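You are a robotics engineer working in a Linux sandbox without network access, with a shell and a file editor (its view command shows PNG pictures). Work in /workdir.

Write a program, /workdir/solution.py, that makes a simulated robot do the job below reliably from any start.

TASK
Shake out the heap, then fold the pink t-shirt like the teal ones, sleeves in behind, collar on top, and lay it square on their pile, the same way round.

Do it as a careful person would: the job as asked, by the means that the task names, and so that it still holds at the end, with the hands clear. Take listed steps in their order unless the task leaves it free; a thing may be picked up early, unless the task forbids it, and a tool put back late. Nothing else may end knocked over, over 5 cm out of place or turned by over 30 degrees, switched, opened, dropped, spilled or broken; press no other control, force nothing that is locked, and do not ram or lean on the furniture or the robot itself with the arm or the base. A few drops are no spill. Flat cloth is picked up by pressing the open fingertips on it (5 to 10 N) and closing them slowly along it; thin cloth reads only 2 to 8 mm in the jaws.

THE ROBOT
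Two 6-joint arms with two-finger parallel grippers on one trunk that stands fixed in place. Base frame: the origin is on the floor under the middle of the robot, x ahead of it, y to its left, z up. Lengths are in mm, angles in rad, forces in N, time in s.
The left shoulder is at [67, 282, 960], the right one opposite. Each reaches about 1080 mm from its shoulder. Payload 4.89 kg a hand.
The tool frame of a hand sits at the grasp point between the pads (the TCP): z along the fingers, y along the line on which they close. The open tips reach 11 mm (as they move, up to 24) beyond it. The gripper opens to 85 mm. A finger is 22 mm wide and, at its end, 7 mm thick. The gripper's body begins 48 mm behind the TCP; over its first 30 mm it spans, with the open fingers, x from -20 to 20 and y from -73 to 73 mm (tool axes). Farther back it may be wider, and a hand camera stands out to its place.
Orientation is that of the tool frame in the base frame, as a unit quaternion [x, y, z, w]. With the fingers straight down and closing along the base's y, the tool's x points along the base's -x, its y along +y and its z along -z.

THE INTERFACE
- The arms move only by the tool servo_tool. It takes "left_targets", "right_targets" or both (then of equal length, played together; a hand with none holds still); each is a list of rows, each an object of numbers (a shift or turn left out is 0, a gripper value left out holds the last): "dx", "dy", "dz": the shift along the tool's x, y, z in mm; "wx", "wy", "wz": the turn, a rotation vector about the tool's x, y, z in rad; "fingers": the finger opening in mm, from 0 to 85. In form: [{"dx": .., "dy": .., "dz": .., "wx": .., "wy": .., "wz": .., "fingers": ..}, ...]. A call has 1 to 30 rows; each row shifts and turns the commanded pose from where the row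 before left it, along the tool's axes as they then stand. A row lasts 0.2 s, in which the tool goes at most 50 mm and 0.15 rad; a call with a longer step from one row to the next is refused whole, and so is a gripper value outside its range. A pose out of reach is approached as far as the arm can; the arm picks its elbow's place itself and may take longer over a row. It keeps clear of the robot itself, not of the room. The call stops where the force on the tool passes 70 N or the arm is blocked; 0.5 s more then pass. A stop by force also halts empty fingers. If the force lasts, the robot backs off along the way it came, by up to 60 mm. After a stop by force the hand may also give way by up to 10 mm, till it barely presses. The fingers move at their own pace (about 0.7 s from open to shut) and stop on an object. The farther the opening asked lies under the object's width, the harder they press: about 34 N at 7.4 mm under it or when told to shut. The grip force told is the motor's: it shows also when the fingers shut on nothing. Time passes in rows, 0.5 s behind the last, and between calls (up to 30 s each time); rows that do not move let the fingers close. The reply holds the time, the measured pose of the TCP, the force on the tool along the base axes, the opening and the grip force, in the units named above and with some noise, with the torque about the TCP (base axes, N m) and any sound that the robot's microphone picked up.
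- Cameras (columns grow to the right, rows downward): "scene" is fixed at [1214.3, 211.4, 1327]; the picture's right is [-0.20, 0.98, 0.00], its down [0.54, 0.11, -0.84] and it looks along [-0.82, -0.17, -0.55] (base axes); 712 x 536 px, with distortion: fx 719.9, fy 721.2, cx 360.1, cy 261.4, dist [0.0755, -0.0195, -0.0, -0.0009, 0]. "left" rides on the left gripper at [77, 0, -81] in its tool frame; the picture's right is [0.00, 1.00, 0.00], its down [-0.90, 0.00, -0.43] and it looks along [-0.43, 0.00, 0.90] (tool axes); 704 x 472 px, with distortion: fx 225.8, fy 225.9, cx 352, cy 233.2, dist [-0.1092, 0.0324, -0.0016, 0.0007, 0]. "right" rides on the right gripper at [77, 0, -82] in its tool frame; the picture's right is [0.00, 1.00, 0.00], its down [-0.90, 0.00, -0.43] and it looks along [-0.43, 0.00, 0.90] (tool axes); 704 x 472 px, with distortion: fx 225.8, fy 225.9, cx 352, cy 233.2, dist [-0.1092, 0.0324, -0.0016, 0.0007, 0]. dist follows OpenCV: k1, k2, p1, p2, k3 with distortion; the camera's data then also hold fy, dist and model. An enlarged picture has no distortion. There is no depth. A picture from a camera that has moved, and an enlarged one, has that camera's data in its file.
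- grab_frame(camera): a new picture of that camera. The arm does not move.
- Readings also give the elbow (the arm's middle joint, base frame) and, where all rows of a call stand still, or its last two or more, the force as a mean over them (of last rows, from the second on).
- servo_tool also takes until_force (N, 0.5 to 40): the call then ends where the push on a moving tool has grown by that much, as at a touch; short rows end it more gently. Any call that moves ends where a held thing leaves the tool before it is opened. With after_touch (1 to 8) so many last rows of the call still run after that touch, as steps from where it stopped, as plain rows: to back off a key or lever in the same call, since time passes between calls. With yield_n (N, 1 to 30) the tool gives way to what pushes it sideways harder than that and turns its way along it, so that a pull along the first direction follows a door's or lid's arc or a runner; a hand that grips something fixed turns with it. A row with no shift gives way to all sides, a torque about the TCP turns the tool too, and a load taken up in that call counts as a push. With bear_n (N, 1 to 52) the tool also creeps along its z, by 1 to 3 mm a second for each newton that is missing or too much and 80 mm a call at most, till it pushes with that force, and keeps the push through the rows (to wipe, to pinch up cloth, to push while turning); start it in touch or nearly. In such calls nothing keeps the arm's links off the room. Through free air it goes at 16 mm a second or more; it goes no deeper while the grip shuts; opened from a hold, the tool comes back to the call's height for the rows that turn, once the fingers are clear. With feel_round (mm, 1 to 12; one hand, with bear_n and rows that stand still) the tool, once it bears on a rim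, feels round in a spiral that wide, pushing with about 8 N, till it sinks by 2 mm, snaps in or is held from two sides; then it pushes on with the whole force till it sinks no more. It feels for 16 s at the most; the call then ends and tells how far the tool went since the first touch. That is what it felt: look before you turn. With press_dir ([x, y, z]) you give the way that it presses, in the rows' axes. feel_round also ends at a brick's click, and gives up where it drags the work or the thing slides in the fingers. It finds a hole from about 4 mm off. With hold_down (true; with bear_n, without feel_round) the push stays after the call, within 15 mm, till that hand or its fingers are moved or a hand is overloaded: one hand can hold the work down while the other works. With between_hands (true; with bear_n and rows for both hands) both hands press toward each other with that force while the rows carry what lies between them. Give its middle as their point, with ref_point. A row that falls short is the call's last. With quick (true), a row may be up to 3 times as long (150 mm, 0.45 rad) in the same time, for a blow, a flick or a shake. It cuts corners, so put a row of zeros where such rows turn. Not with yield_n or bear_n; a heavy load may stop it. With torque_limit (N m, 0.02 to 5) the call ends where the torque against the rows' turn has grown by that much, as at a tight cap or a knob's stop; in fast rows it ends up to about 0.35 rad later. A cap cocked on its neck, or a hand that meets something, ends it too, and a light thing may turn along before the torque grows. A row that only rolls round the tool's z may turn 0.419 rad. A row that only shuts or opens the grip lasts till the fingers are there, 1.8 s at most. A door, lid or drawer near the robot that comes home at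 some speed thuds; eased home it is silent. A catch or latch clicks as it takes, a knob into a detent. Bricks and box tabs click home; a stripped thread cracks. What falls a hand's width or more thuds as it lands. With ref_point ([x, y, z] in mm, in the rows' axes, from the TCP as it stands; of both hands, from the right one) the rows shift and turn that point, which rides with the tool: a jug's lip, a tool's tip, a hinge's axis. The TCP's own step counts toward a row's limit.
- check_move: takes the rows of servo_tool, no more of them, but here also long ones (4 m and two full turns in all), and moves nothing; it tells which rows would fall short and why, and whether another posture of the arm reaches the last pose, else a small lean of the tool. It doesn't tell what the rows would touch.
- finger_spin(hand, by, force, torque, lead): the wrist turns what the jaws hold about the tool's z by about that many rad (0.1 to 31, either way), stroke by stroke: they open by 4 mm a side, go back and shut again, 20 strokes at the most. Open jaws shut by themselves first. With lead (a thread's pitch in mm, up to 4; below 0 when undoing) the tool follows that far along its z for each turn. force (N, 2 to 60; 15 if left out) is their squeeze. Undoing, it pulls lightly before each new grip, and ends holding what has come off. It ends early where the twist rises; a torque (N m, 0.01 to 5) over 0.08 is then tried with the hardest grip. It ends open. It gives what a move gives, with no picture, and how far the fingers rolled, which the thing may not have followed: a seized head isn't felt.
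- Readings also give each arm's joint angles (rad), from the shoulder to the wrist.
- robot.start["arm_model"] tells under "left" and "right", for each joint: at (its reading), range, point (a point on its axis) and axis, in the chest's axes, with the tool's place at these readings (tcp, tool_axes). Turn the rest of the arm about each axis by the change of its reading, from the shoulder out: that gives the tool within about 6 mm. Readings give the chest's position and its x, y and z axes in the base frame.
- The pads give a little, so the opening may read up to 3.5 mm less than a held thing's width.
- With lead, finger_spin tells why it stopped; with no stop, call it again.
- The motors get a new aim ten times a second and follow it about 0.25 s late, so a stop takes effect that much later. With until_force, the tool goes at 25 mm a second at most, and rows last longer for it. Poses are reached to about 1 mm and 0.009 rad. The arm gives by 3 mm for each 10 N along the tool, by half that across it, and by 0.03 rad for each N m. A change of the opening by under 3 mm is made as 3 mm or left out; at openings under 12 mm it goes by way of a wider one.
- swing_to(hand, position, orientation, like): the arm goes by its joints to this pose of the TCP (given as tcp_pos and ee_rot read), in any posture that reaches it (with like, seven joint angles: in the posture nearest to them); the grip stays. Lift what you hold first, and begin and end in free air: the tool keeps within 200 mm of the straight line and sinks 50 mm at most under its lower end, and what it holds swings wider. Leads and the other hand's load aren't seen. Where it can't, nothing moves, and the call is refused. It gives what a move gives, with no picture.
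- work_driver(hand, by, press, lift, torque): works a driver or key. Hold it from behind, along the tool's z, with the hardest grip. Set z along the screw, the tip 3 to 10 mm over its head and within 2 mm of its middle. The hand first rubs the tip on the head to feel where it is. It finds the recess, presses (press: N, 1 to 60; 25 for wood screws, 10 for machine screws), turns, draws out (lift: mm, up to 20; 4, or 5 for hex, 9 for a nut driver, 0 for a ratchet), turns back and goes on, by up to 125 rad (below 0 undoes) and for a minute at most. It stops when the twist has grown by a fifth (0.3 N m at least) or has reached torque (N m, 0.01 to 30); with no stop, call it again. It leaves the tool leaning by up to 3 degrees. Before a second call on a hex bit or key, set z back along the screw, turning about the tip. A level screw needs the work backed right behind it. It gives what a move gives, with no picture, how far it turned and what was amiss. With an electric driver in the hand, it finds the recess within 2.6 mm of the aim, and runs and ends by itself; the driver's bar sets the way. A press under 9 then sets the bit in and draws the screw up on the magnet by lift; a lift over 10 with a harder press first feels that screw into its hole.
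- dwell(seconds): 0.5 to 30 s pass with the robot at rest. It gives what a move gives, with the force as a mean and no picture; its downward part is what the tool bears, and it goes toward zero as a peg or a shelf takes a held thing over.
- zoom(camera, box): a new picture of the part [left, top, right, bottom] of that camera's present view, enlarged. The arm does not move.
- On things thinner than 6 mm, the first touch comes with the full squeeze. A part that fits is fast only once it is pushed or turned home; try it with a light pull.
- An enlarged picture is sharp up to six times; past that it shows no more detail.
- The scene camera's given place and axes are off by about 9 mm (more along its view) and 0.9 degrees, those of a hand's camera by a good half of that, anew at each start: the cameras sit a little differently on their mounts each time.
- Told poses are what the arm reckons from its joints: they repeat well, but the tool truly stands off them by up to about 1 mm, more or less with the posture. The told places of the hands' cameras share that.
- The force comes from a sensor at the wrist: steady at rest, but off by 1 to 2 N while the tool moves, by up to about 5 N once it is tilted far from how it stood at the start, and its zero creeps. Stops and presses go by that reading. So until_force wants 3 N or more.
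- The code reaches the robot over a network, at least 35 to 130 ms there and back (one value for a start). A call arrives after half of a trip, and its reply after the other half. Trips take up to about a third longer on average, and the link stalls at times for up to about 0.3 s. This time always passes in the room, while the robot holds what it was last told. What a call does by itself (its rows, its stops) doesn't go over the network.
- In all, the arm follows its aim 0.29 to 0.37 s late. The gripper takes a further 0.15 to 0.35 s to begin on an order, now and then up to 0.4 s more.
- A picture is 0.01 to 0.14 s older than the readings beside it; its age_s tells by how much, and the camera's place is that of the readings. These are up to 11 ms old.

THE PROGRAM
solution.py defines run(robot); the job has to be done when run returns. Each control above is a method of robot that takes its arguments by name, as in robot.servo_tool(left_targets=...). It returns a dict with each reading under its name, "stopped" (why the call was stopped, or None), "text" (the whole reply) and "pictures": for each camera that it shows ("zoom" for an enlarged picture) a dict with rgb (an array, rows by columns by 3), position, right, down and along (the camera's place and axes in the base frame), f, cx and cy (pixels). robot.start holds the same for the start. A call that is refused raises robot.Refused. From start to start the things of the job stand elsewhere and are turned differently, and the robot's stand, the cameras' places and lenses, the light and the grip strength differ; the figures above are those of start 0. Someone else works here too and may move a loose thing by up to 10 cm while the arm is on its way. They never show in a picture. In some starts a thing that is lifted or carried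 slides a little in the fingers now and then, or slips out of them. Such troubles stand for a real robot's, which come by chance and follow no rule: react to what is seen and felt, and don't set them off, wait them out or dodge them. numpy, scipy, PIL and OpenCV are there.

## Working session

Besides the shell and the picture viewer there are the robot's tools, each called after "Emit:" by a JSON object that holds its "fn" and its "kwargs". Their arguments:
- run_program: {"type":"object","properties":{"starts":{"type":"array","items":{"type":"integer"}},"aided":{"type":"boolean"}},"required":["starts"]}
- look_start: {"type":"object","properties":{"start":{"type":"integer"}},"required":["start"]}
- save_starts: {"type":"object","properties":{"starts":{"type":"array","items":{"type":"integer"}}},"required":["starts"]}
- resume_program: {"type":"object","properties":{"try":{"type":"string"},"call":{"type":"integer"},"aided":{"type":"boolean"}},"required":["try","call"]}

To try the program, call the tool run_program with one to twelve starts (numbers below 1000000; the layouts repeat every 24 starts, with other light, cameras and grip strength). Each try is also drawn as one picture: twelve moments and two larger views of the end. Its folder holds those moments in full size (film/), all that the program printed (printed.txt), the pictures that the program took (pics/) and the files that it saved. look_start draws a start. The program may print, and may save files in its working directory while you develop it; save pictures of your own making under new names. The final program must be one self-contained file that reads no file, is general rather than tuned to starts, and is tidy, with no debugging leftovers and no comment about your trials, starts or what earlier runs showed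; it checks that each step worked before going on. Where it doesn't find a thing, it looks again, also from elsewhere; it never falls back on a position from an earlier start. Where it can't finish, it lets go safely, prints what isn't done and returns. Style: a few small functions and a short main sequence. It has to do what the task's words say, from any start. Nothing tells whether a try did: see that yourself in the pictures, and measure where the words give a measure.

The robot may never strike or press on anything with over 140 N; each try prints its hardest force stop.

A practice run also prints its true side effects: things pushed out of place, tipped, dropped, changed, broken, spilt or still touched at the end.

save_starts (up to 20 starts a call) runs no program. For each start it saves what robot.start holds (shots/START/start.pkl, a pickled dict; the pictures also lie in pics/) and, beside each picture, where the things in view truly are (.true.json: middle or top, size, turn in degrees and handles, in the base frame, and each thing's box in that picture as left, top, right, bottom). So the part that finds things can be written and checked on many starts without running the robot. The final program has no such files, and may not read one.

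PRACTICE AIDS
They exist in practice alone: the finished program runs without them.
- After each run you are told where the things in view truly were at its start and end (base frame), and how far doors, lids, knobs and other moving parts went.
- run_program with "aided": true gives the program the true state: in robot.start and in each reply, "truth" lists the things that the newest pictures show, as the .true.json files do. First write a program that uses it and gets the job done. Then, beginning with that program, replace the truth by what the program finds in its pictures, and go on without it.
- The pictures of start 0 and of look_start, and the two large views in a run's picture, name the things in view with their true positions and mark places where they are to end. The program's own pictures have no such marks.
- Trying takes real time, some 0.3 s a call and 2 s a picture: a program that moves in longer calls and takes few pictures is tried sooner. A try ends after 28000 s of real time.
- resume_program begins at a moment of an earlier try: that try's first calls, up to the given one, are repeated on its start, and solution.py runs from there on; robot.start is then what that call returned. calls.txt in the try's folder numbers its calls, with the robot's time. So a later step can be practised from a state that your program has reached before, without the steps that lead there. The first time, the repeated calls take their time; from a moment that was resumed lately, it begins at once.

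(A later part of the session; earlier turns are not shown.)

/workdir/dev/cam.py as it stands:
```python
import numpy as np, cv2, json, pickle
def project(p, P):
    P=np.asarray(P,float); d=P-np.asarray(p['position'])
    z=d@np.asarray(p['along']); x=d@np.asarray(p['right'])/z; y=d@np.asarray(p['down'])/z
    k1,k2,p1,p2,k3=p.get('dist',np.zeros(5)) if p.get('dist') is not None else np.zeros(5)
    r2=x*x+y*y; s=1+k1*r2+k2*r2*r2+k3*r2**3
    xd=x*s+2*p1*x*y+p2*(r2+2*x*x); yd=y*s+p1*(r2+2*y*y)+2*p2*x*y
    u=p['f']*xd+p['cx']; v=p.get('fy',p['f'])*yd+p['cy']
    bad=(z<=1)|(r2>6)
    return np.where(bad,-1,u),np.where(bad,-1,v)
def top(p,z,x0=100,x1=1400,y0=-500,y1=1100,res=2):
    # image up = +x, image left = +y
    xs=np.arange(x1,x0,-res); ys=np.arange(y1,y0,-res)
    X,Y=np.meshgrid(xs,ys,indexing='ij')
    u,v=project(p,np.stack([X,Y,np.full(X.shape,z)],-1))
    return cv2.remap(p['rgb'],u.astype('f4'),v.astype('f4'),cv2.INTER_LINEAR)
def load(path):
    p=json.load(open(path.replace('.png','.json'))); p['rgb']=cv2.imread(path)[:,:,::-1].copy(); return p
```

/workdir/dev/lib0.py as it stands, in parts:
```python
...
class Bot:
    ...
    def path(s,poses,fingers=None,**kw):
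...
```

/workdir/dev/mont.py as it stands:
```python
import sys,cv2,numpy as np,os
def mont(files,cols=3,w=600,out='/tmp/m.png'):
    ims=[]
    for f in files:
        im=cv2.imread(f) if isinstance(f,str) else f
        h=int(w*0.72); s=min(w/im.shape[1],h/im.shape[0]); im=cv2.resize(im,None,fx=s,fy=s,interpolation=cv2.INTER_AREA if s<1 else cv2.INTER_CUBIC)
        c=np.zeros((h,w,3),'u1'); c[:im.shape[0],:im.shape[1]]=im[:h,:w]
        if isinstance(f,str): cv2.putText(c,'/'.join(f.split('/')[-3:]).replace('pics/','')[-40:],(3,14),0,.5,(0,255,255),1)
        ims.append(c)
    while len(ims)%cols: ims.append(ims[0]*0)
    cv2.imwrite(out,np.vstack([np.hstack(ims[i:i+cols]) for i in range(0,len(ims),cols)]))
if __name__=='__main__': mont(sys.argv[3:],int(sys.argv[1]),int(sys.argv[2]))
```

Emit:
{"fn": "run_program", "kwargs": {"starts": [4,12,19,14], "aided": true}}

```text
start 4: the program ran to its end; ended at 39 s after 22 calls; force stops 0; side effects: none; picture: runs/004_start4/film.png
truly, at the start (base frame, mm): pink t-shirt middle [619.0, -5.0, 773.0], its own corners (two of the hem, then the upper outer ends) [[562.0, 71.0, 746.0], [579.0, -16.0, 742.0], [586.0, -106.0, 742.0], [690.0, 68.0, 741.0]], the middle of its top edge [687.0, -73.0, 755.0], 22% lying open; folded teal t-shirt middle [647.0, 456.0, 779.0], turned -176.0 degrees; folded teal t-shirt middle [642.0, 450.0, 759.0], turned -179.0 degrees; laundry board middle [643.0, 449.0, 744.0], turned -178.0 degrees
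truly, at the end (base frame, mm): pink t-shirt middle [586.0, 87.0, 754.0], its own corners (two of the hem, then the upper outer ends) [[690.0, 174.0, 742.0], [683.0, -59.0, 750.0], [619.0, -103.0, 741.0], [567.0, 297.0, 750.0]], the middle of its top edge [608.0, 98.0, 746.0], 47% lying open; folded teal t-shirt middle [647.0, 456.0, 779.0], turned -176.0 degrees
.16, 'neck': [727.0, 25.0, 1099.0]}
spread n 12 t 24.9 dt 24.6 stop stopped in row 2 (left hand): the force on the tool changed by as much as was asked; the commanded pose now lies on the row's line, as far along as the tool got l:[699.3, 208.2, 1197.8] F[0.4, -3.3, 0.0] w4.1 g35.7 r:[699.9, -155.4, 1199.7] F[-1.0, 3.4, -0.5] w4.4 g35.7
shake n 13 t 28.2 dt 26.8 stop None l:[699.2, 207.7, 1197.0] F[0.4, -3.7, -0.2] w4.1 g36.0 r:[699.5, -155.6, 1200.0] F[-1.9, 4.5, -0.7] w4.4 g35.6
    {'name': 'pink t-shirt', 'centre': [702.0, 19.0, 1112.0], 'corners': [[724.0, -157.0, 1182.0], [731.0, 214.0, 1183.0], [672.0, 206.0, 1174.0], [673.0, -157.0, 1182.0]], 'top_z': 1211.0, 'own_corners': [[679.0, 122.0, 929.0], [726.0, -127.0, 964.0], [672.0, -154.0, 1175.0], [721.0, 207.0, 1183.0]], 'lies_open': 0.16, 'neck': [712.0, 27.0, 1112.0]}
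    {'name': 'pink t-shirt', 'centre': [695.0, 18.0, 1112.0], 'corners': [[724.0, -157.0, 1182.0], [732.0, 214.0, 1183.0], [672.0, 206.0, 1174.0], [673.0, -157.0, 1182.0]], 'top_z': 1211.0, 'own_corners': [[661.0, 123.0, 929.0], [701.0, -132.0, 963.0], [672.0, -154.0, 1175.0], [721.0, 207.0, 1183.0]], 'lies_open': 0.16, 'neck': [709.0, 27.0, 1112.0]}
laid n 17 t 33.5 dt 27.6 stop None l:[560.8, 275.1, 790.4] F[0.4, -2.7, -0.7] w4.1 g35.3 r:[559.4, -83.7, 791.4] F[-0.5, 2.2, -0.1] w4.4 g36.4
    {'name': 'pink t-shirt', 'centre': [587.0, 86.0, 757.0], 'corners': [[684.0, -68.0, 744.0], [721.0, 174.0, 748.0], [533.0, 273.0, 767.0], [533.0, -85.0, 773.0]], 'top_z': 802.0, 'own_corners': [[690.0, 174.0, 742.0], [683.0, -60.0, 751.0], [532.0, -83.0, 766.0], [583.0, 274.0, 776.0]], 'lies_open': 0.44, 'neck': [607.0, 97.0, 746.0]}
open n 19 t 36.0 dt 17.1 stop None l:[560.9, 275.6, 789.5] F[-0.5, 0.4, -0.3] w49.6 g0.0 r:[559.0, -84.4, 790.1] F[-0.9, -0.5, 0.3] w50.3 g0.1
    {'name': 'pink t-shirt', 'centre': [586.0, 87.0, 754.0], 'corners': [[684.0, -69.0, 744.0], [721.0, 174.0, 748.0], [550.0, 310.0, 742.0], [563.0, -72.0, 756.0]], 'top_z': 787.0, 'own_corners': [[690.0, 174.0, 742.0], [683.0, -59.0, 750.0], [619.0, -103.0, 741.0], [567.0, 297.0, 750.0]], 'lies_open': 0.47, 'neck': [608.0, 98.0, 746.0]}
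    {'name': 'pink t-shirt', 'centre': [586.0, 87.0, 754.0], 'corners': [[684.0, -69.0, 744.0], [721.0, 174.0, 748.0], [550.0, 310.0, 742.0], [563.0, -72.0, 756.0]], 'top_z': 787.0, 'own_corners': [[690.0, 174.0, 742.0], [683.0, -59.0, 750.0], [619.0, -103.0, 741.0], [567.0, 297.0, 750.0]], 'lies_open': 0.47, 'neck': [608.0, 98.0, 746.0]}

start 12: the program ran to its end; ended at 27 s after 18 calls; force stops 0; side effects: none; picture: runs/004_start12/film.png
truly, at the start (base frame, mm): pink t-shirt middle [625.0, -133.0, 773.0], its own corners (two of the hem, then the upper outer ends) [[635.0, -38.0, 746.0], [587.0, -113.0, 742.0], [531.0, -183.0, 742.0], [726.0, -128.0, 741.0]], the middle of its top edge [627.0, -229.0, 755.0], 22% lying open; folded teal t-shirt middle [642.0, 265.0, 779.0], turned 175.0 degrees; folded teal t-shirt middle [636.0, 259.0, 759.0], turned 172.0 degrees; laundry board middle [637.0, 259.0, 744.0], turned 174.0 degrees
truly, at the end (base frame, mm): pink t-shirt middle [551.0, -103.0, 768.0], its own corners (two of the hem, then the upper outer ends) [[649.0, -123.0, 742.0], [588.0, -76.0, 764.0], [575.0, -47.0, 790.0], [551.0, -64.0, 741.0]], the middle of its top edge [588.0, -147.0, 793.0], 18% lying open; folded teal t-shirt middle [642.0, 265.0, 779.0], turned 175.0 degrees; folded teal t-shirt middle [636.0, 259.0, 759.0], turned 172.0 degrees; laundry board middle [637.0, 259.0, 744.0], turned 174.0 degrees
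 'centre': [653.0, -84.0, 1128.0], 'corners': [[739.0, -114.0, 1017.0], [635.0, -6.0, 1185.0], [592.0, -70.0, 1307.0], [647.0, -141.0, 935.0]], 'top_z': 1333.0, 'own_corners': [[638.0, -24.0, 946.0], [637.0, -80.0, 1089.0], [599.0, -75.0, 1310.0], [639.0, -129.0, 940.0]], 'lies_open': 0.1, 'neck': [636.0, -21.0, 1140.0]}
shake n 7 t 11.8 dt 6.0 stop None l:[625.3, 307.1, 999.6] F[-0.3, 1.5, 1.3] w85.1 g0.0 r:[620.2, -74.4, 1328.2] F[0.2, 0.4, -0.7] w4.8 g20.9
    {'name': 'pink t-shirt', 'centre': [653.0, -83.0, 1129.0], 'corners': [[740.0, -110.0, 1019.0], [632.0, -6.0, 1187.0], [591.0, -71.0, 1308.0], [650.0, -139.0, 936.0]], 'top_z': 1335.0, 'own_corners': [[636.0, -22.0, 948.0], [637.0, -80.0, 1091.0], [598.0, -76.0, 1311.0], [641.0, -128.0, 940.0]], 'lies_open': 0.1, 'neck': [634.0, -21.0, 1142.0]}
    {'name': 'pink t-shirt', 'centre': [653.0, -84.0, 1129.0], 'corners': [[740.0, -110.0, 1019.0], [632.0, -7.0, 1187.0], [591.0, -71.0, 1308.0], [650.0, -140.0, 936.0]], 'top_z': 1335.0, 'own_corners': [[636.0, -23.0, 948.0], [637.0, -80.0, 1091.0], [598.0, -76.0, 1311.0], [641.0, -128.0, 941.0]], 'lies_open': 0.1, 'neck': [633.0, -21.0, 1142.0]}
    {'name': 'pink t-shirt', 'centre': [628.0, -106.0, 1125.0], 'corners': [[694.0, -57.0, 1186.0], [608.0, -48.0, 1307.0], [576.0, -124.0, 935.0], [626.0, -198.0, 1014.0]], 'top_z': 1333.0, 'own_corners': [[684.0, -77.0, 942.0], [628.0, -90.0, 1086.0], [608.0, -56.0, 1311.0], [583.0, -106.0, 937.0]], 'lies_open': 0.1, 'neck': [683.0, -67.0, 1140.0]}
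    {'name': 'pink t-shirt', 'centre': [596.0, -97.0, 1122.0], 'corners': [[676.0, -119.0, 1183.0], [636.0, -50.0, 1306.0], [550.0, -63.0, 934.0], [531.0, -156.0, 1018.0]], 'top_z': 1332.0, 'own_corners': [[651.0, -122.0, 937.0], [608.0, -88.0, 1082.0], [629.0, -53.0, 1310.0], [569.0, -58.0, 935.0]], 'lies_open': 0.1, 'neck': [661.0, -117.0, 1138.0]}
laid n 15 t 21.2 dt 48.2 stop None l:[625.2, 307.3, 999.7] F[-0.8, 1.7, 1.0] w85.1 g0.0 r:[564.0, -70.9, 791.8] F[0.6, 0.1, 2.2] w4.8 g20.8
open n 16 t 23.3 dt 27.4 stop None l:[625.4, 307.3, 999.6] F[-0.5, 2.1, 1.2] w85.1 g0.0 r:[564.3, -70.7, 790.7] F[0.5, 0.2, 0.6] w50.0 g0.1
    {'name': 'pink t-shirt', 'centre': [551.0, -103.0, 768.0], 'corners': [[655.0, -115.0, 751.0], [598.0, -22.0, 747.0], [470.0, -112.0, 770.0], [519.0, -173.0, 761.0]], 'top_z': 817.0, 'own_corners': [[649.0, -123.0, 742.0], [588.0, -76.0, 764.0], [575.0, -47.0, 790.0], [551.0, -64.0, 741.0]], 'lies_open': 0.18, 'neck': [588.0, -147.0, 793.0]}

start 19: the program ran to its end; ended at 31 s after 18 calls; force stops 0; side effects: none; picture: runs/004_start19/film.png
truly, at the start (base frame, mm): pink t-shirt middle [587.0, 67.0, 773.0], its own corners (two of the hem, then the upper outer ends) [[561.0, 159.0, 746.0], [545.0, 71.0, 742.0], [518.0, -14.0, 742.0], [679.0, 109.0, 741.0]], the middle of its top edge [624.0, -21.0, 755.0], 23% lying open; folded teal t-shirt middle [607.0, 459.0, 779.0], turned 174.0 degrees; folded teal t-shirt middle [601.0, 454.0, 759.0], turned 171.0 degrees; laundry board middle [602.0, 453.0, 744.0], turned 172.0 degrees
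truly, at the end (base frame, mm): pink t-shirt middle [542.0, 91.0, 770.0], its own corners (two of the hem, then the upper outer ends) [[535.0, 145.0, 744.0], [446.0, 146.0, 742.0], [584.0, 18.0, 741.0], [604.0, 153.0, 741.0]], the middle of its top edge [565.0, 93.0, 742.0], 19% lying open; folded teal t-shirt middle [607.0, 459.0, 779.0], turned 174.0 degrees; folded teal t-shirt middle [601.0, 454.0, 759.0], turned 171.0 degrees; laundry board middle [602.0, 453.0, 744.0], turned 172.0 degrees
{'name': 'pink t-shirt', 'centre': [611.0, 123.0, 1108.0], 'corners': [[682.0, 83.0, 1077.0], [677.0, 172.0, 951.0], [527.0, 160.0, 1036.0], [545.0, 50.0, 1071.0]], 'top_z': 1239.0, 'own_corners': [[572.0, 133.0, 1186.0], [562.0, 46.0, 1035.0], [665.0, 164.0, 949.0], [541.0, 162.0, 1029.0]], 'lies_open': 0.14, 'neck': [596.0, 125.0, 1016.0]}
shake n 7 t 16.4 dt 10.5 stop None l:[597.9, 472.7, 1018.4] F[-1.0, -2.3, 2.2] w85.1 g0.0 r:[583.1, 127.8, 1219.2] F[-0.2, 0.0, 0.0] w6.5 g6.1
    {'name': 'pink t-shirt', 'centre': [611.0, 120.0, 1110.0], 'corners': [[682.0, 80.0, 1080.0], [682.0, 167.0, 954.0], [542.0, 148.0, 1032.0], [544.0, 50.0, 1073.0]], 'top_z': 1241.0, 'own_corners': [[571.0, 132.0, 1188.0], [562.0, 47.0, 1037.0], [669.0, 159.0, 952.0], [548.0, 146.0, 1028.0]], 'lies_open': 0.13, 'neck': [598.0, 122.0, 1018.0]}
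    {'name': 'pink t-shirt', 'centre': [611.0, 120.0, 1110.0], 'corners': [[682.0, 80.0, 1080.0], [681.0, 168.0, 954.0], [541.0, 149.0, 1033.0], [545.0, 50.0, 1073.0]], 'top_z': 1241.0, 'own_corners': [[571.0, 132.0, 1188.0], [562.0, 46.0, 1037.0], [669.0, 160.0, 952.0], [547.0, 146.0, 1028.0]], 'lies_open': 0.13, 'neck': [598.0, 121.0, 1018.0]}
    {'name': 'pink t-shirt', 'centre': [599.0, 105.0, 1110.0], 'corners': [[680.0, 99.0, 952.0], [555.0, 175.0, 1036.0], [504.0, 84.0, 1064.0], [629.0, 29.0, 1080.0]], 'top_z': 1241.0, 'own_corners': [[576.0, 139.0, 1188.0], [514.0, 77.0, 1038.0], [665.0, 100.0, 951.0], [568.0, 171.0, 1030.0]], 'lies_open': 0.14, 'neck': [588.0, 114.0, 1018.0]}
    {'name': 'pink t-shirt', 'centre': [573.0, 103.0, 1108.0], 'corners': [[611.0, 180.0, 1036.0], [506.0, 172.0, 1062.0], [527.0, 35.0, 1076.0], [616.0, 36.0, 949.0]], 'top_z': 1241.0, 'own_corners': [[589.0, 141.0, 1187.0], [504.0, 160.0, 1035.0], [608.0, 49.0, 948.0], [613.0, 166.0, 1029.0]], 'lies_open': 0.13, 'neck': [575.0, 117.0, 1017.0]}
laid n 15 t 24.9 dt 33.6 stop None l:[597.9, 472.7, 1018.5] F[-0.7, -2.1, 2.4] w85.1 g0.2 r:[525.0, 127.4, 789.8] F[-0.4, 0.3, 0.6] w6.5 g6.7
open n 16 t 27.0 dt 18.3 stop None l:[597.9, 472.7, 1018.4] F[-0.3, -2.2, 2.2] w85.1 g0.0 r:[524.9, 127.4, 789.9] F[-0.1, 0.4, 0.3] w49.7 g0.0
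    {'name': 'pink t-shirt', 'centre': [542.0, 91.0, 770.0], 'corners': [[616.0, 169.0, 746.0], [432.0, 142.0, 757.0], [451.0, 84.0, 745.0], [604.0, 10.0, 744.0]], 'top_z': 826.0, 'own_corners': [[535.0, 145.0, 744.0], [446.0, 146.0, 742.0], [584.0, 18.0, 741.0], [604.0, 153.0, 741.0]], 'lies_open': 0.19, 'neck': [565.0, 93.0, 742.0]}

start 14: the program ran to its end; ended at 29 s after 18 calls; force stops 0; side effects: none; picture: runs/004_start14/film.png
truly, at the start (base frame, mm): pink t-shirt middle [663.0, 39.0, 773.0], its own corners (two of the hem, then the upper outer ends) [[622.0, 126.0, 746.0], [621.0, 37.0, 742.0], [609.0, -52.0, 742.0], [747.0, 95.0, 741.0]], the middle of its top edge [715.0, -42.0, 755.0], 23% lying open; folded teal t-shirt middle [684.0, 434.0, 779.0], turned -179.0 degrees; folded teal t-shirt middle [679.0, 428.0, 759.0], turned 178.0 degrees; laundry board middle [680.0, 428.0, 744.0], turned 180.0 degrees
truly, at the end (base frame, mm): pink t-shirt middle [669.0, 109.0, 766.0], its own corners (two of the hem, then the upper outer ends) [[627.0, 82.0, 741.0], [744.0, 116.0, 742.0], [674.0, 93.0, 741.0], [603.0, 57.0, 774.0]], the middle of its top edge [590.0, 117.0, 742.0], 20% lying open; folded teal t-shirt middle [684.0, 434.0, 779.0], turned -179.0 degrees; folded teal t-shirt middle [679.0, 428.0, 759.0], turned 178.0 degrees; laundry board middle [680.0, 428.0, 744.0], turned 180.0 degrees
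.0]], 'lies_open': 0.13, 'neck': [652.0, 16.0, 954.0]}
    {'name': 'pink t-shirt', 'centre': [660.0, 79.0, 920.0], 'corners': [[721.0, 115.0, 810.0], [627.0, 142.0, 747.0], [562.0, 59.0, 797.0], [700.0, 6.0, 871.0]], 'top_z': 1140.0, 'own_corners': [[700.0, 6.0, 871.0], [622.0, 125.0, 741.0], [687.0, 61.0, 746.0], [709.0, 97.0, 1133.0]], 'lies_open': 0.13, 'neck': [652.0, 15.0, 955.0]}
shake n 7 t 13.6 dt 8.2 stop None l:[616.0, 387.7, 1016.4] F[3.7, 4.4, 2.0] w85.2 g0.0 r:[685.3, 91.8, 1146.4] F[0.3, 0.1, -1.0] w4.3 g25.1
    {'name': 'pink t-shirt', 'centre': [663.0, 85.0, 923.0], 'corners': [[715.0, 131.0, 820.0], [617.0, 145.0, 751.0], [576.0, 44.0, 798.0], [725.0, 29.0, 871.0]], 'top_z': 1144.0, 'own_corners': [[725.0, 29.0, 871.0], [622.0, 132.0, 742.0], [696.0, 69.0, 749.0], [708.0, 96.0, 1136.0]], 'lies_open': 0.14, 'neck': [664.0, 22.0, 955.0]}
    {'name': 'pink t-shirt', 'centre': [663.0, 85.0, 923.0], 'corners': [[713.0, 139.0, 815.0], [618.0, 145.0, 750.0], [574.0, 47.0, 798.0], [723.0, 28.0, 871.0]], 'top_z': 1144.0, 'own_corners': [[723.0, 28.0, 871.0], [622.0, 132.0, 742.0], [695.0, 69.0, 749.0], [708.0, 96.0, 1136.0]], 'lies_open': 0.13, 'neck': [664.0, 21.0, 955.0]}
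    {'name': 'pink t-shirt', 'centre': [671.0, 110.0, 923.0], 'corners': [[715.0, 155.0, 751.0], [617.0, 192.0, 799.0], [622.0, 47.0, 871.0], [725.0, 60.0, 821.0]], 'top_z': 1144.0, 'own_corners': [[622.0, 47.0, 871.0], [701.0, 149.0, 742.0], [666.0, 76.0, 749.0], [697.0, 72.0, 1136.0]], 'lies_open': 0.13, 'neck': [609.0, 100.0, 954.0]}
    {'name': 'pink t-shirt', 'centre': [690.0, 114.0, 922.0], 'corners': [[747.0, 104.0, 751.0], [725.0, 207.0, 799.0], [610.0, 114.0, 870.0], [680.0, 41.0, 820.0]], 'top_z': 1143.0, 'own_corners': [[610.0, 114.0, 870.0], [735.0, 112.0, 742.0], [665.0, 98.0, 748.0], [674.0, 71.0, 1134.0]], 'lies_open': 0.12, 'neck': [647.0, 158.0, 954.0]}
laid n 15 t 22.9 dt 31.7 stop None l:[616.1, 387.7, 1016.4] F[4.2, 4.6, 3.0] w85.2 g0.1 r:[602.6, 99.6, 790.6] F[0.6, -0.5, 0.2] w4.0 g26.0
open n 16 t 25.2 dt 27.8 stop None l:[616.1, 387.7, 1016.4] F[4.2, 4.7, 3.0] w85.2 g0.0 r:[602.3, 99.6, 790.2] F[0.5, -0.2, 0.3] w50.4 g0.0
    {'name': 'pink t-shirt', 'centre': [669.0, 109.0, 766.0], 'corners': [[771.0, 77.0, 742.0], [726.0, 206.0, 752.0], [590.0, 155.0, 756.0], [609.0, 43.0, 774.0]], 'top_z': 824.0, 'own_corners': [[627.0, 82.0, 741.0], [744.0, 116.0, 742.0], [674.0, 93.0, 741.0], [603.0, 57.0, 774.0]], 'lies_open': 0.2, 'neck': [590.0, 117.0, 742.0]}
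```

```bash
cd /workdir; ls runs/004_start4/pics/*.png runs/004_start12/pics/*.png | tr '\n' ' '; for s in 4 12 19 14; do grep -v "'name'" runs/004_start$s/printed.txt | cut -c1-260; echo; done; python3 dev/mont.py 3 640 $(ls runs/004_start4/pics/*.png | tail -6) $(ls runs/004_start12/pics/*left.png | tail -1) $(ls runs/004_start19/pics/*left.png | tail -1) $(ls runs/004_start14/pics/*left.png | tail -1)
```

```text
runs/004_start12/pics/000_left.png runs/004_start12/pics/000_right.png runs/004_start12/pics/000_scene.png runs/004_start12/pics/006_left.png runs/004_start12/pics/007_scene.png runs/004_start12/pics/009_left.png runs/004_start12/pics/010_scene.png runs/004_start12/pics/012_left.png runs/004_start12/pics/014_left.png runs/004_start12/pics/021_right.png runs/004_start4/pics/000_left.png runs/004_start4/pics/000_right.png runs/004_start4/pics/000_scene.png runs/004_start4/pics/007_scene.png runs/004_start4/pics/013_scene.png runs/004_start4/pics/017_scene.png runs/004_start4/pics/018_left.png runs/004_start4/pics/022_scene.png runs/004_start4/pics/026_left.png runs/004_start4/pics/027_right.png above n 1 t 2.7 dt 1.8 stop None l:[571.0, 195.4, 1035.4] F[-0.5, -0.1, -0.4] w85.1 g0.0 r:[592.3, -84.6, 850.2] F[-0.7, 0.2, -0.1] w45.1 g0.0
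pressed n 2 t 4.0 dt 3.5 stop None l:[571.0, 195.4, 1035.5] F[-0.1, 0.3, -0.2] w85.1 g0.0 r:[593.2, -85.3, 764.2] F[-0.3, 0.2, 1.5] w45.5 g0.0
shut n 3 t 7.9 dt 20.9 stop None l:[570.9, 195.3, 1035.5] F[0.0, 0.1, -0.3] w85.1 g0.1 r:[594.2, -85.4, 766.4] F[0.4, -1.3, 6.2] w4.4 g35.5
up n 4 t 9.1 dt 8.7 stop None l:[570.9, 195.3, 1035.5] F[-0.1, -0.1, -0.2] w85.1 g0.1 r:[592.9, -104.8, 823.4] F[-0.6, 0.0, 0.6] w4.4 g35.7
above n 7 t 14.3 dt 22.6 stop None l:[675.8, 51.2, 899.6] F[-0.3, 0.3, 0.4] w45.1 g0.0 r:[593.2, -105.7, 822.9] F[0.5, -0.3, -0.8] w4.4 g35.9
pressed n 8 t 16.1 dt 25.9 stop None l:[676.0, 51.1, 764.6] F[0.5, 0.5, 4.5] w45.5 g0.4 r:[593.2, -105.6, 822.9] F[0.3, -0.7, -0.7] w4.4 g35.6
shut n 9 t 20.1 dt 57.8 stop None l:[676.1, 51.1, 766.6] F[-0.4, 1.4, 6.7] w4.1 g36.2 r:[593.1, -105.6, 823.0] F[0.1, -0.2, -0.9] w4.4 g36.1
lift n 10 t 23.1 dt 51.9 stop None l:[697.9, 190.0, 1196.3] F[-0.3, -0.7, -1.2] w4.1 g36.0 r:[699.4, -139.6, 1200.2] F[-0.5, 1.3, -0.6] w4.4 g35.3
spread n 12 t 24.9 dt 24.6 stop stopped in row 2 (left hand): the force on the tool changed by as much as was asked; the commanded pose now lies on the row's line, as far along as the tool got l:[699.3, 208.2, 1197.8] F[0.4, -3.3, 0.0] w4.1 g35.7 r:[699.9, -15
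shake n 13 t 28.2 dt 26.8 stop None l:[699.2, 207.7, 1197.0] F[0.4, -3.7, -0.2] w4.1 g36.0 r:[699.5, -155.6, 1200.0] F[-1.9, 4.5, -0.7] w4.4 g35.6
laid n 17 t 33.5 dt 27.6 stop None l:[560.8, 275.1, 790.4] F[0.4, -2.7, -0.7] w4.1 g35.3 r:[559.4, -83.7, 791.4] F[-0.5, 2.2, -0.1] w4.4 g36.4
open n 19 t 36.0 dt 17.1 stop None l:[560.9, 275.6, 789.5] F[-0.5, 0.4, -0.3] w49.6 g0.0 r:[559.0, -84.4, 790.1] F[-0.9, -0.5, 0.3] w50.3 g0.1

above n 1 t 2.3 dt 1.9 stop None l:[560.1, 22.9, 1057.8] F[-0.2, 0.0, -0.6] w85.1 g0.0 r:[550.4, -172.7, 850.0] F[0.3, -0.1, -0.2] w45.1 g0.1
pressed n 2 t 3.6 dt 3.3 stop None l:[560.0, 22.8, 1058.1] F[-0.7, 0.0, -0.5] w85.1 g0.1 r:[549.9, -172.8, 763.9] F[0.2, -0.2, 0.3] w45.1 g0.1
shut n 3 t 7.1 dt 17.2 stop None l:[560.0, 22.8, 1058.0] F[-0.1, -0.3, -0.5] w85.1 g0.1 r:[550.8, -172.9, 765.5] F[-0.3, 1.3, 5.0] w4.8 g20.6
lift n 4 t 10.8 dt 22.9 stop None l:[625.5, 307.5, 999.8] F[-0.5, 1.1, 1.5] w85.1 g0.0 r:[621.1, -73.2, 1326.1] F[0.1, 0.5, -0.4] w4.8 g20.9
shake n 7 t 11.8 dt 6.0 stop None l:[625.3, 307.1, 999.6] F[-0.3, 1.5, 1.3] w85.1 g0.0 r:[620.2, -74.4, 1328.2] F[0.2, 0.4, -0.7] w4.8 g20.9
laid n 15 t 21.2 dt 48.2 stop None l:[625.2, 307.3, 999.7] F[-0.8, 1.7, 1.0] w85.1 g0.0 r:[564.0, -70.9, 791.8] F[0.6, 0.1, 2.2] w4.8 g20.8
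open n 16 t 23.3 dt 27.4 stop None l:[625.4, 307.3, 999.6] F[-0.5, 2.1, 1.2] w85.1 g0.0 r:[564.3, -70.7, 790.7] F[0.5, 0.2, 0.6] w50.0 g0.1

above n 1 t 3.1 dt 2.1 stop None l:[639.6, 335.0, 1094.7] F[0.2, 0.6, 0.9] w85.1 g0.1 r:[566.2, 138.4, 849.8] F[0.2, 0.0, 0.2] w45.2 g0.1
pressed n 2 t 4.4 dt 4.5 stop None l:[639.5, 334.8, 1094.9] F[0.0, 0.3, 0.7] w85.1 g0.1 r:[568.0, 137.8, 767.5] F[-0.6, -1.0, 7.8] w46.1 g0.4
shut n 3 t 12.1 dt 62.1 stop None l:[639.4, 334.8, 1094.9] F[-0.4, 0.1, 1.0] w85.1 g0.1 r:[569.0, 138.7, 769.4] F[1.0, 1.1, 11.4] w7.6 g9.0
lift n 4 t 15.4 dt 49.5 stop None l:[598.0, 472.6, 1018.4] F[-1.0, -2.4, 2.1] w85.1 g0.1 r:[584.4, 129.3, 1217.4] F[-0.2, 0.5, -0.6] w6.5 g6.0
shake n 7 t 16.4 dt 10.5 stop None l:[597.9, 472.7, 1018.4] F[-1.0, -2.3, 2.2] w85.1 g0.0 r:[583.1, 127.8, 1219.2] F[-0.2, 0.0, 0.0] w6.5 g6.1
laid n 15 t 24.9 dt 33.6 stop None l:[597.9, 472.7, 1018.5] F[-0.7, -2.1, 2.4] w85.1 g0.2 r:[525.0, 127.4, 789.8] F[-0.4, 0.3, 0.6] w6.5 g6.7
open n 16 t 27.0 dt 18.3 stop None l:[597.9, 472.7, 1018.4] F[-0.3, -2.2, 2.2] w85.1 g0.0 r:[524.9, 127.4, 789.9] F[-0.1, 0.4, 0.3] w49.7 g0.0

above n 1 t 2.9 dt 2.5 stop None l:[522.2, 203.7, 1049.1] F[0.2, -0.2, 0.1] w85.2 g0.0 r:[728.3, 83.6, 849.9] F[0.3, -0.1, -0.5] w45.1 g0.1
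pressed n 2 t 4.2 dt 3.7 stop None l:[522.2, 203.6, 1049.2] F[0.2, -0.5, 0.4] w85.2 g0.0 r:[730.3, 82.4, 764.6] F[-0.3, -0.4, 0.1] w45.1 g0.4
shut n 3 t 9.4 dt 28.6 stop None l:[522.1, 203.6, 1049.2] F[0.3, -0.3, 0.3] w85.2 g0.0 r:[729.9, 83.2, 765.6] F[-0.8, -0.1, 3.9] w4.3 g25.8
lift n 4 t 12.4 dt 24.5 stop None l:[616.3, 388.1, 1016.3] F[3.9, 4.5, 2.1] w85.2 g0.1 r:[686.6, 92.5, 1143.5] F[0.3, -0.3, -0.7] w4.3 g26.2
shake n 7 t 13.6 dt 8.2 stop None l:[616.0, 387.7, 1016.4] F[3.7, 4.4, 2.0] w85.2 g0.0 r:[685.3, 91.8, 1146.4] F[0.3, 0.1, -1.0] w4.3 g25.1
laid n 15 t 22.9 dt 31.7 stop None l:[616.1, 387.7, 1016.4] F[4.2, 4.6, 3.0] w85.2 g0.1 r:[602.6, 99.6, 790.6] F[0.6, -0.5, 0.2] w4.0 g26.0
open n 16 t 25.2 dt 27.8 stop None l:[616.1, 387.7, 1016.4] F[4.2, 4.7, 3.0] w85.2 g0.0 r:[602.3, 99.6, 790.2] F[0.5, -0.2, 0.3] w50.4 g0.0
```

View /tmp/m.png

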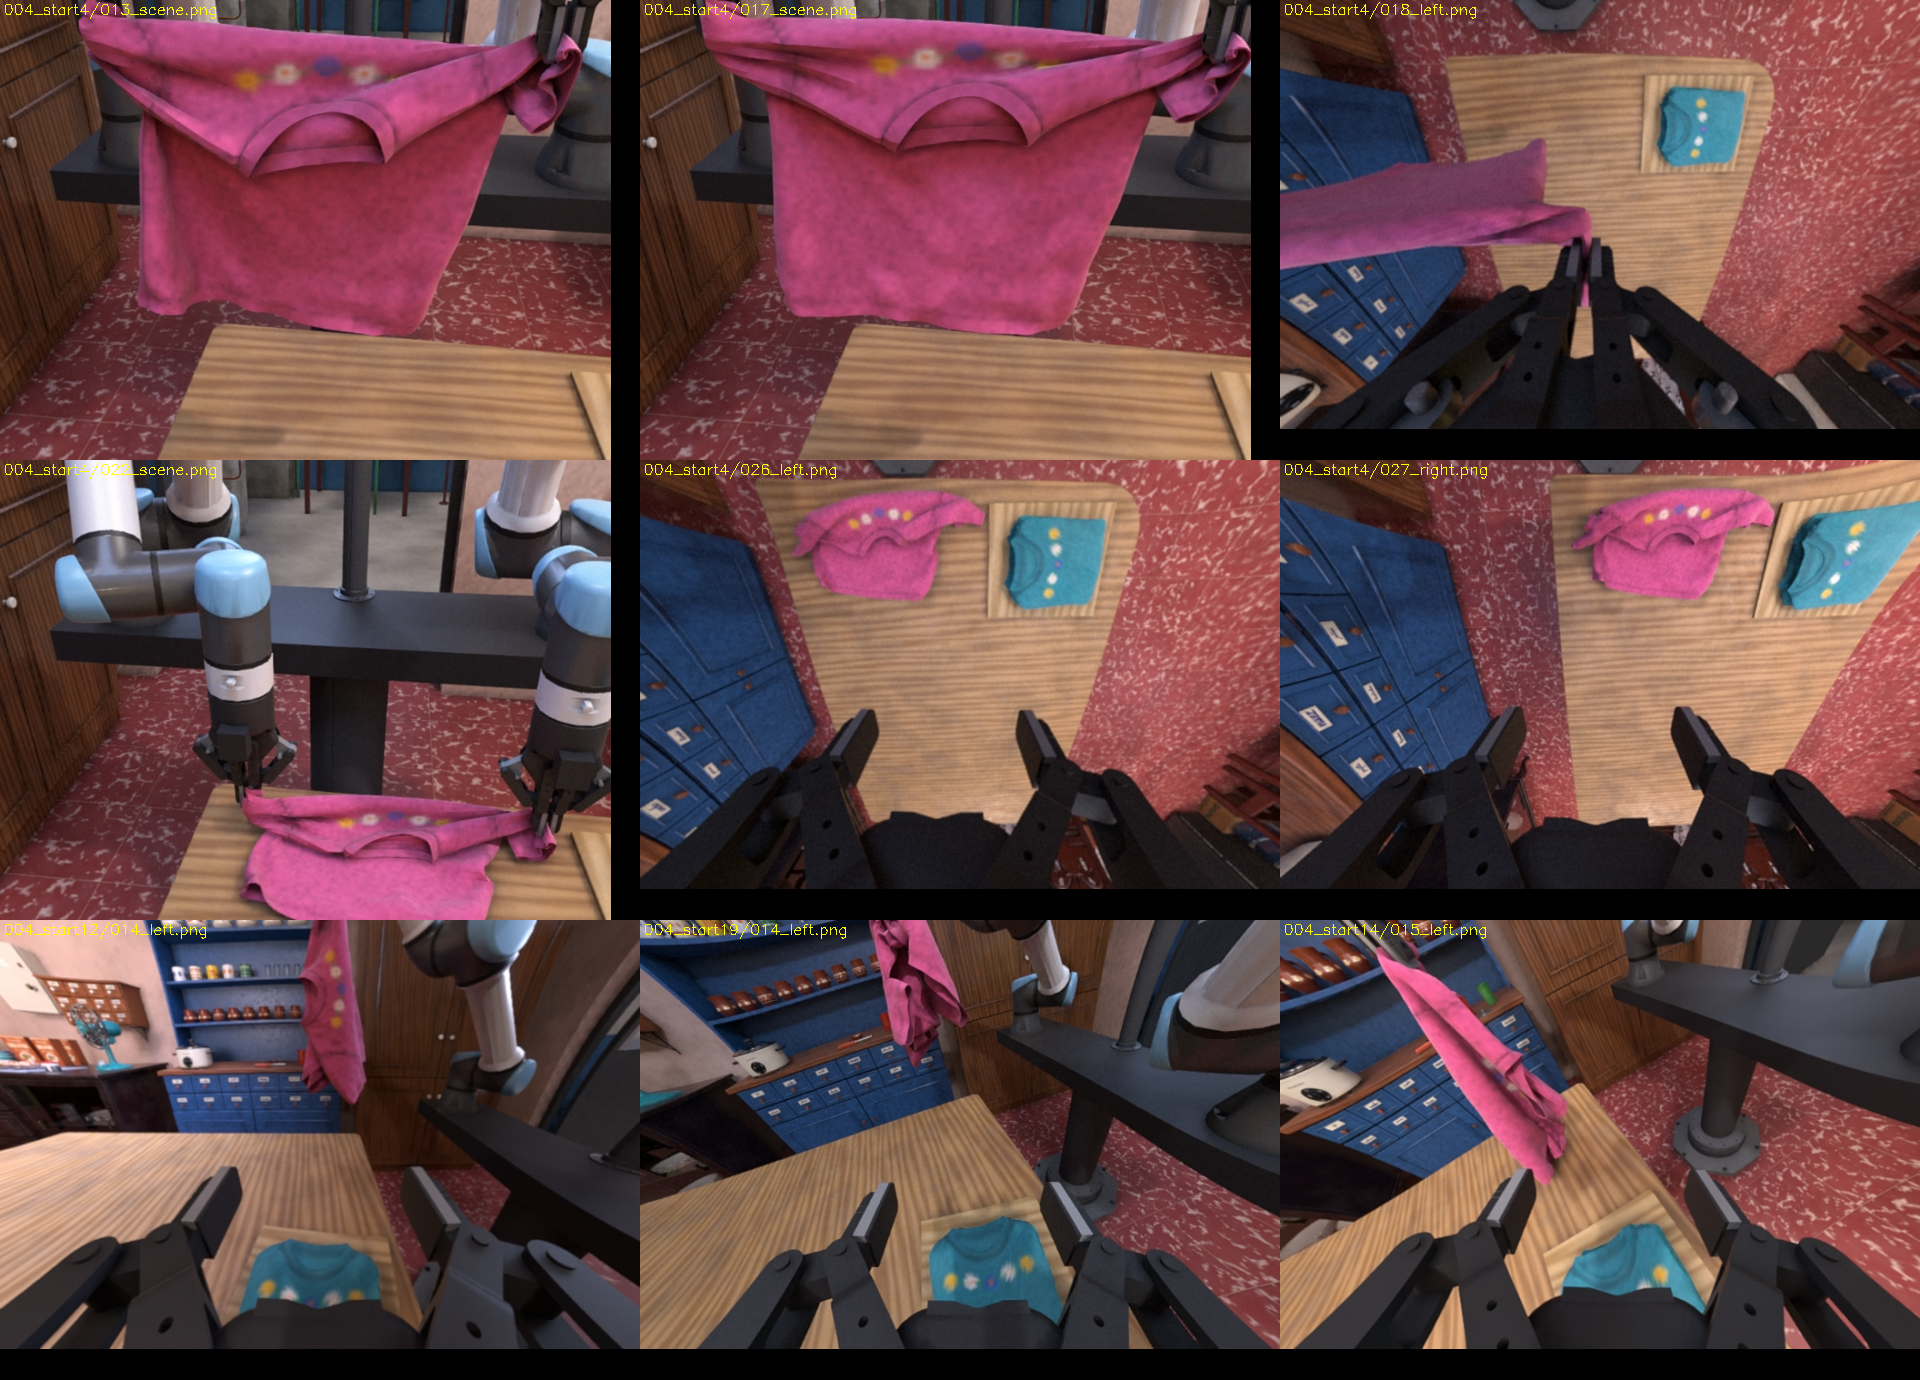

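```bash
cd /workdir; python3 - <<'EOF'
import pickle,sys,numpy as np,cv2
sys.path.insert(0,'dev')
from cam import *
# colour statistics: chromaticity of pink, teal, wood, floor in all start pictures
import json
rows=[]
for i in range(24):
    d=pickle.load(open(f'shots/{i}/start.pkl','rb'))
    for cam in('left','right'):
        p=d['pictures'][cam]
        t={th['name']:th for th in json.load(open(f'shots/{i}/pics/000_{cam}.true.json'))['things']}
        hsv=cv2.cvtColor(cv2.GaussianBlur(p['rgb'],(0,0),1.5),cv2.COLOR_RGB2HSV_FULL).astype(float); hsv[...,0]*=360/256
        out=[]
        def at(P):
            u,v=project(p,np.array(P,float)); u=int(u);v=int(v)
            return np.median(hsv[v-3:v+4,u-3:u+4].reshape(-1,3),0).round().astype(int).tolist() if 4<u<700 and 4<v<265 else None
        if 'pink t-shirt' in t and 'laundry board' in t:
            a=np.array(t['pink t-shirt']['centre']); b=np.array(t['laundry board']['centre'])
            m=(a*.55+b*.45); m[2]=740
            print(i,cam,'pink',at(a+[0,0,30]),'teal',at(b+[40,40,46]),'wood',at(m),'floor',np.median(hsv[5:40,200:260].reshape(-1,3),0).round().astype(int).tolist())
EOF
```

```text
0 left pink [336, 154, 191] teal [165, 79, 143] wood [25, 102, 167] floor [353, 99, 88]
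0 right pink [328, 140, 210] teal [179, 71, 153] wood [28, 96, 160] floor [357, 108, 91]
1 left pink None teal None wood None floor [226, 67, 92]
1 right pink None teal None wood [22, 75, 200] floor [345, 127, 89]
2 left pink [343, 160, 144] teal None wood [27, 112, 169] floor [1, 135, 111]
2 right pink None teal None wood [28, 100, 212] floor [1, 140, 109]
3 left pink None teal [180, 88, 169] wood [25, 97, 172] floor [333, 41, 35]
3 right pink [322, 138, 154] teal None wood None floor [343, 82, 140]
4 left pink [333, 149, 206] teal [195, 137, 197] wood [25, 96, 196] floor [353, 121, 110]
4 right pink [323, 147, 171] teal [195, 125, 215] wood [24, 93, 208] floor [356, 132, 109]
5 left pink None teal None wood [24, 86, 163] floor [353, 118, 91]
5 right pink [329, 160, 83] teal None wood [24, 84, 175] floor [350, 120, 105]
6 left pink [322, 138, 170] teal [198, 174, 200] wood [25, 69, 152] floor [28, 71, 154]
6 right pink None teal None wood None floor [353, 124, 112]
7 left pink [330, 149, 176] teal [198, 160, 153] wood [18, 80, 135] floor [285, 41, 32]
7 right pink [328, 139, 225] teal None wood [22, 92, 159] floor [356, 129, 92]
8 left pink None teal [68, 78, 159] wood [28, 88, 130] floor [260, 44, 26]
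8 right pink None teal None wood [28, 87, 140] floor [346, 93, 99]
9 left pink [326, 143, 176] teal [195, 173, 156] wood [27, 74, 137] floor [352, 124, 80]
9 right pink None teal [198, 142, 171] wood [22, 73, 155] floor [352, 130, 75]
10 left pink None teal None wood [22, 89, 207] floor [359, 129, 120]
10 right pink [323, 124, 135] teal None wood [27, 82, 226] floor [354, 126, 121]
11 left pink [332, 149, 136] teal [195, 170, 168] wood [24, 83, 138] floor [224, 43, 61]
11 right pink [321, 142, 135] teal None wood [24, 88, 134] floor [352, 123, 84]
12 left pink [333, 151, 159] teal [195, 153, 127] wood [20, 90, 159] floor [357, 135, 94]
12 right pink [328, 148, 142] teal None wood [24, 111, 129] floor [1, 143, 68]
13 left pink None teal [195, 147, 182] wood [25, 89, 174] floor [352, 96, 93]
13 right pink [326, 137, 200] teal None wood [30, 93, 182] floor [356, 126, 105]
14 left pink [338, 153, 145] teal None wood [24, 106, 156] floor [357, 133, 98]
14 right pink [332, 155, 145] teal [193, 119, 175] wood [25, 103, 179] floor [1, 140, 86]
15 left pink None teal [193, 147, 197] wood [25, 96, 183] floor [357, 125, 114]
15 right pink None teal None wood [27, 104, 177] floor [1, 140, 95]
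17 left pink [329, 143, 207] teal None wood [21, 78, 181] floor [24, 90, 168]
17 right pink [323, 140, 208] teal None wood [27, 90, 171] floor [346, 132, 84]
19 left pink [332, 147, 180] teal [195, 156, 170] wood [27, 99, 163] floor [300, 42, 82]
19 right pink [329, 152, 134] teal [195, 125, 191] wood [24, 88, 186] floor [356, 137, 83]
20 left pink [329, 147, 148] teal [197, 164, 153] wood [22, 90, 117] floor [330, 147, 146]
20 right pink None teal None wood None floor [352, 136, 68]
21 left pink None teal None wood None floor [346, 110, 117]
21 right pink None teal None wood None floor [354, 130, 99]
22 left pink [329, 143, 159] teal [195, 154, 175] wood [24, 89, 161] floor [233, 37, 81]
22 right pink [336, 182, 61] teal None wood [25, 86, 194] floor [353, 129, 104]
23 left pink [340, 165, 125] teal [197, 161, 182] wood [20, 87, 159] floor [349, 122, 118]
23 right pink None teal None wood None floor [349, 120, 126]
```

Emit:
{"fn": "save_starts", "kwargs": {"starts": [30,54,78]}}

```text
shots/30: start.pkl, pics/000_scene.true.json, pics/000_right.true.json, pics/000_left.true.json
shots/54: start.pkl, pics/000_scene.true.json, pics/000_right.true.json, pics/000_left.true.json
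shots/78: start.pkl, pics/000_scene.true.json, pics/000_right.true.json, pics/000_left.true.json
```

```bash
cd /workdir; python3 - <<'EOF'
import pickle,json
for i in (6,30,54,78):
    d=pickle.load(open(f'shots/{i}/start.pkl','rb'))
    t=json.load(open(f'shots/{i}/pics/000_left.true.json'))['things']
    print(i,d['left_tcp_pos'],d['right_tcp_pos'],d['pictures']['scene']['position'],d['pictures']['left']['f'],d['pictures']['left']['rgb'].shape,d['pictures']['left']['dist'],[ (th['centre'],th.get('yaw')) for th in t[:2]])
EOF
```

```text
6 [643.3, 70.2, 1004.8] [410.0, -428.5, 1008.7] [ 990.5 -303.2 1471.4] 225.8 (472, 704, 3) [-0.1092  0.0324 -0.0016  0.0007  0.    ] [([595.0, -149.0, 773.0], None), ([551.0, 271.0, 779.0], -178.0)]
30 [553.3, 89.7, 1041.2] [539.7, -417.8, 1093.0] [ 873.5 -333.5 1539.3] 225.8 (472, 704, 3) [-0.1092  0.0324 -0.0016  0.0007  0.    ] [([595.0, -149.0, 773.0], None), ([551.0, 271.0, 779.0], -178.0)]
54 [553.6, 89.6, 1102.0] [555.9, -532.1, 1065.9] [1059.8 -115.5 1463.4] 225.8 (472, 704, 3) [-0.1092  0.0324 -0.0016  0.0007  0.    ] [([595.0, -150.0, 773.0], None), ([551.0, 271.0, 779.0], -178.0)]
78 [557.4, 55.1, 1043.7] [525.2, -429.9, 1092.6] [ -54.1 -522.6 1331.5] 225.8 (472, 704, 3) [-0.1092  0.0324 -0.0016  0.0007  0.    ] [([595.0, -149.0, 773.0], None), ([551.0, 271.0, 779.0], -178.0)]
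```

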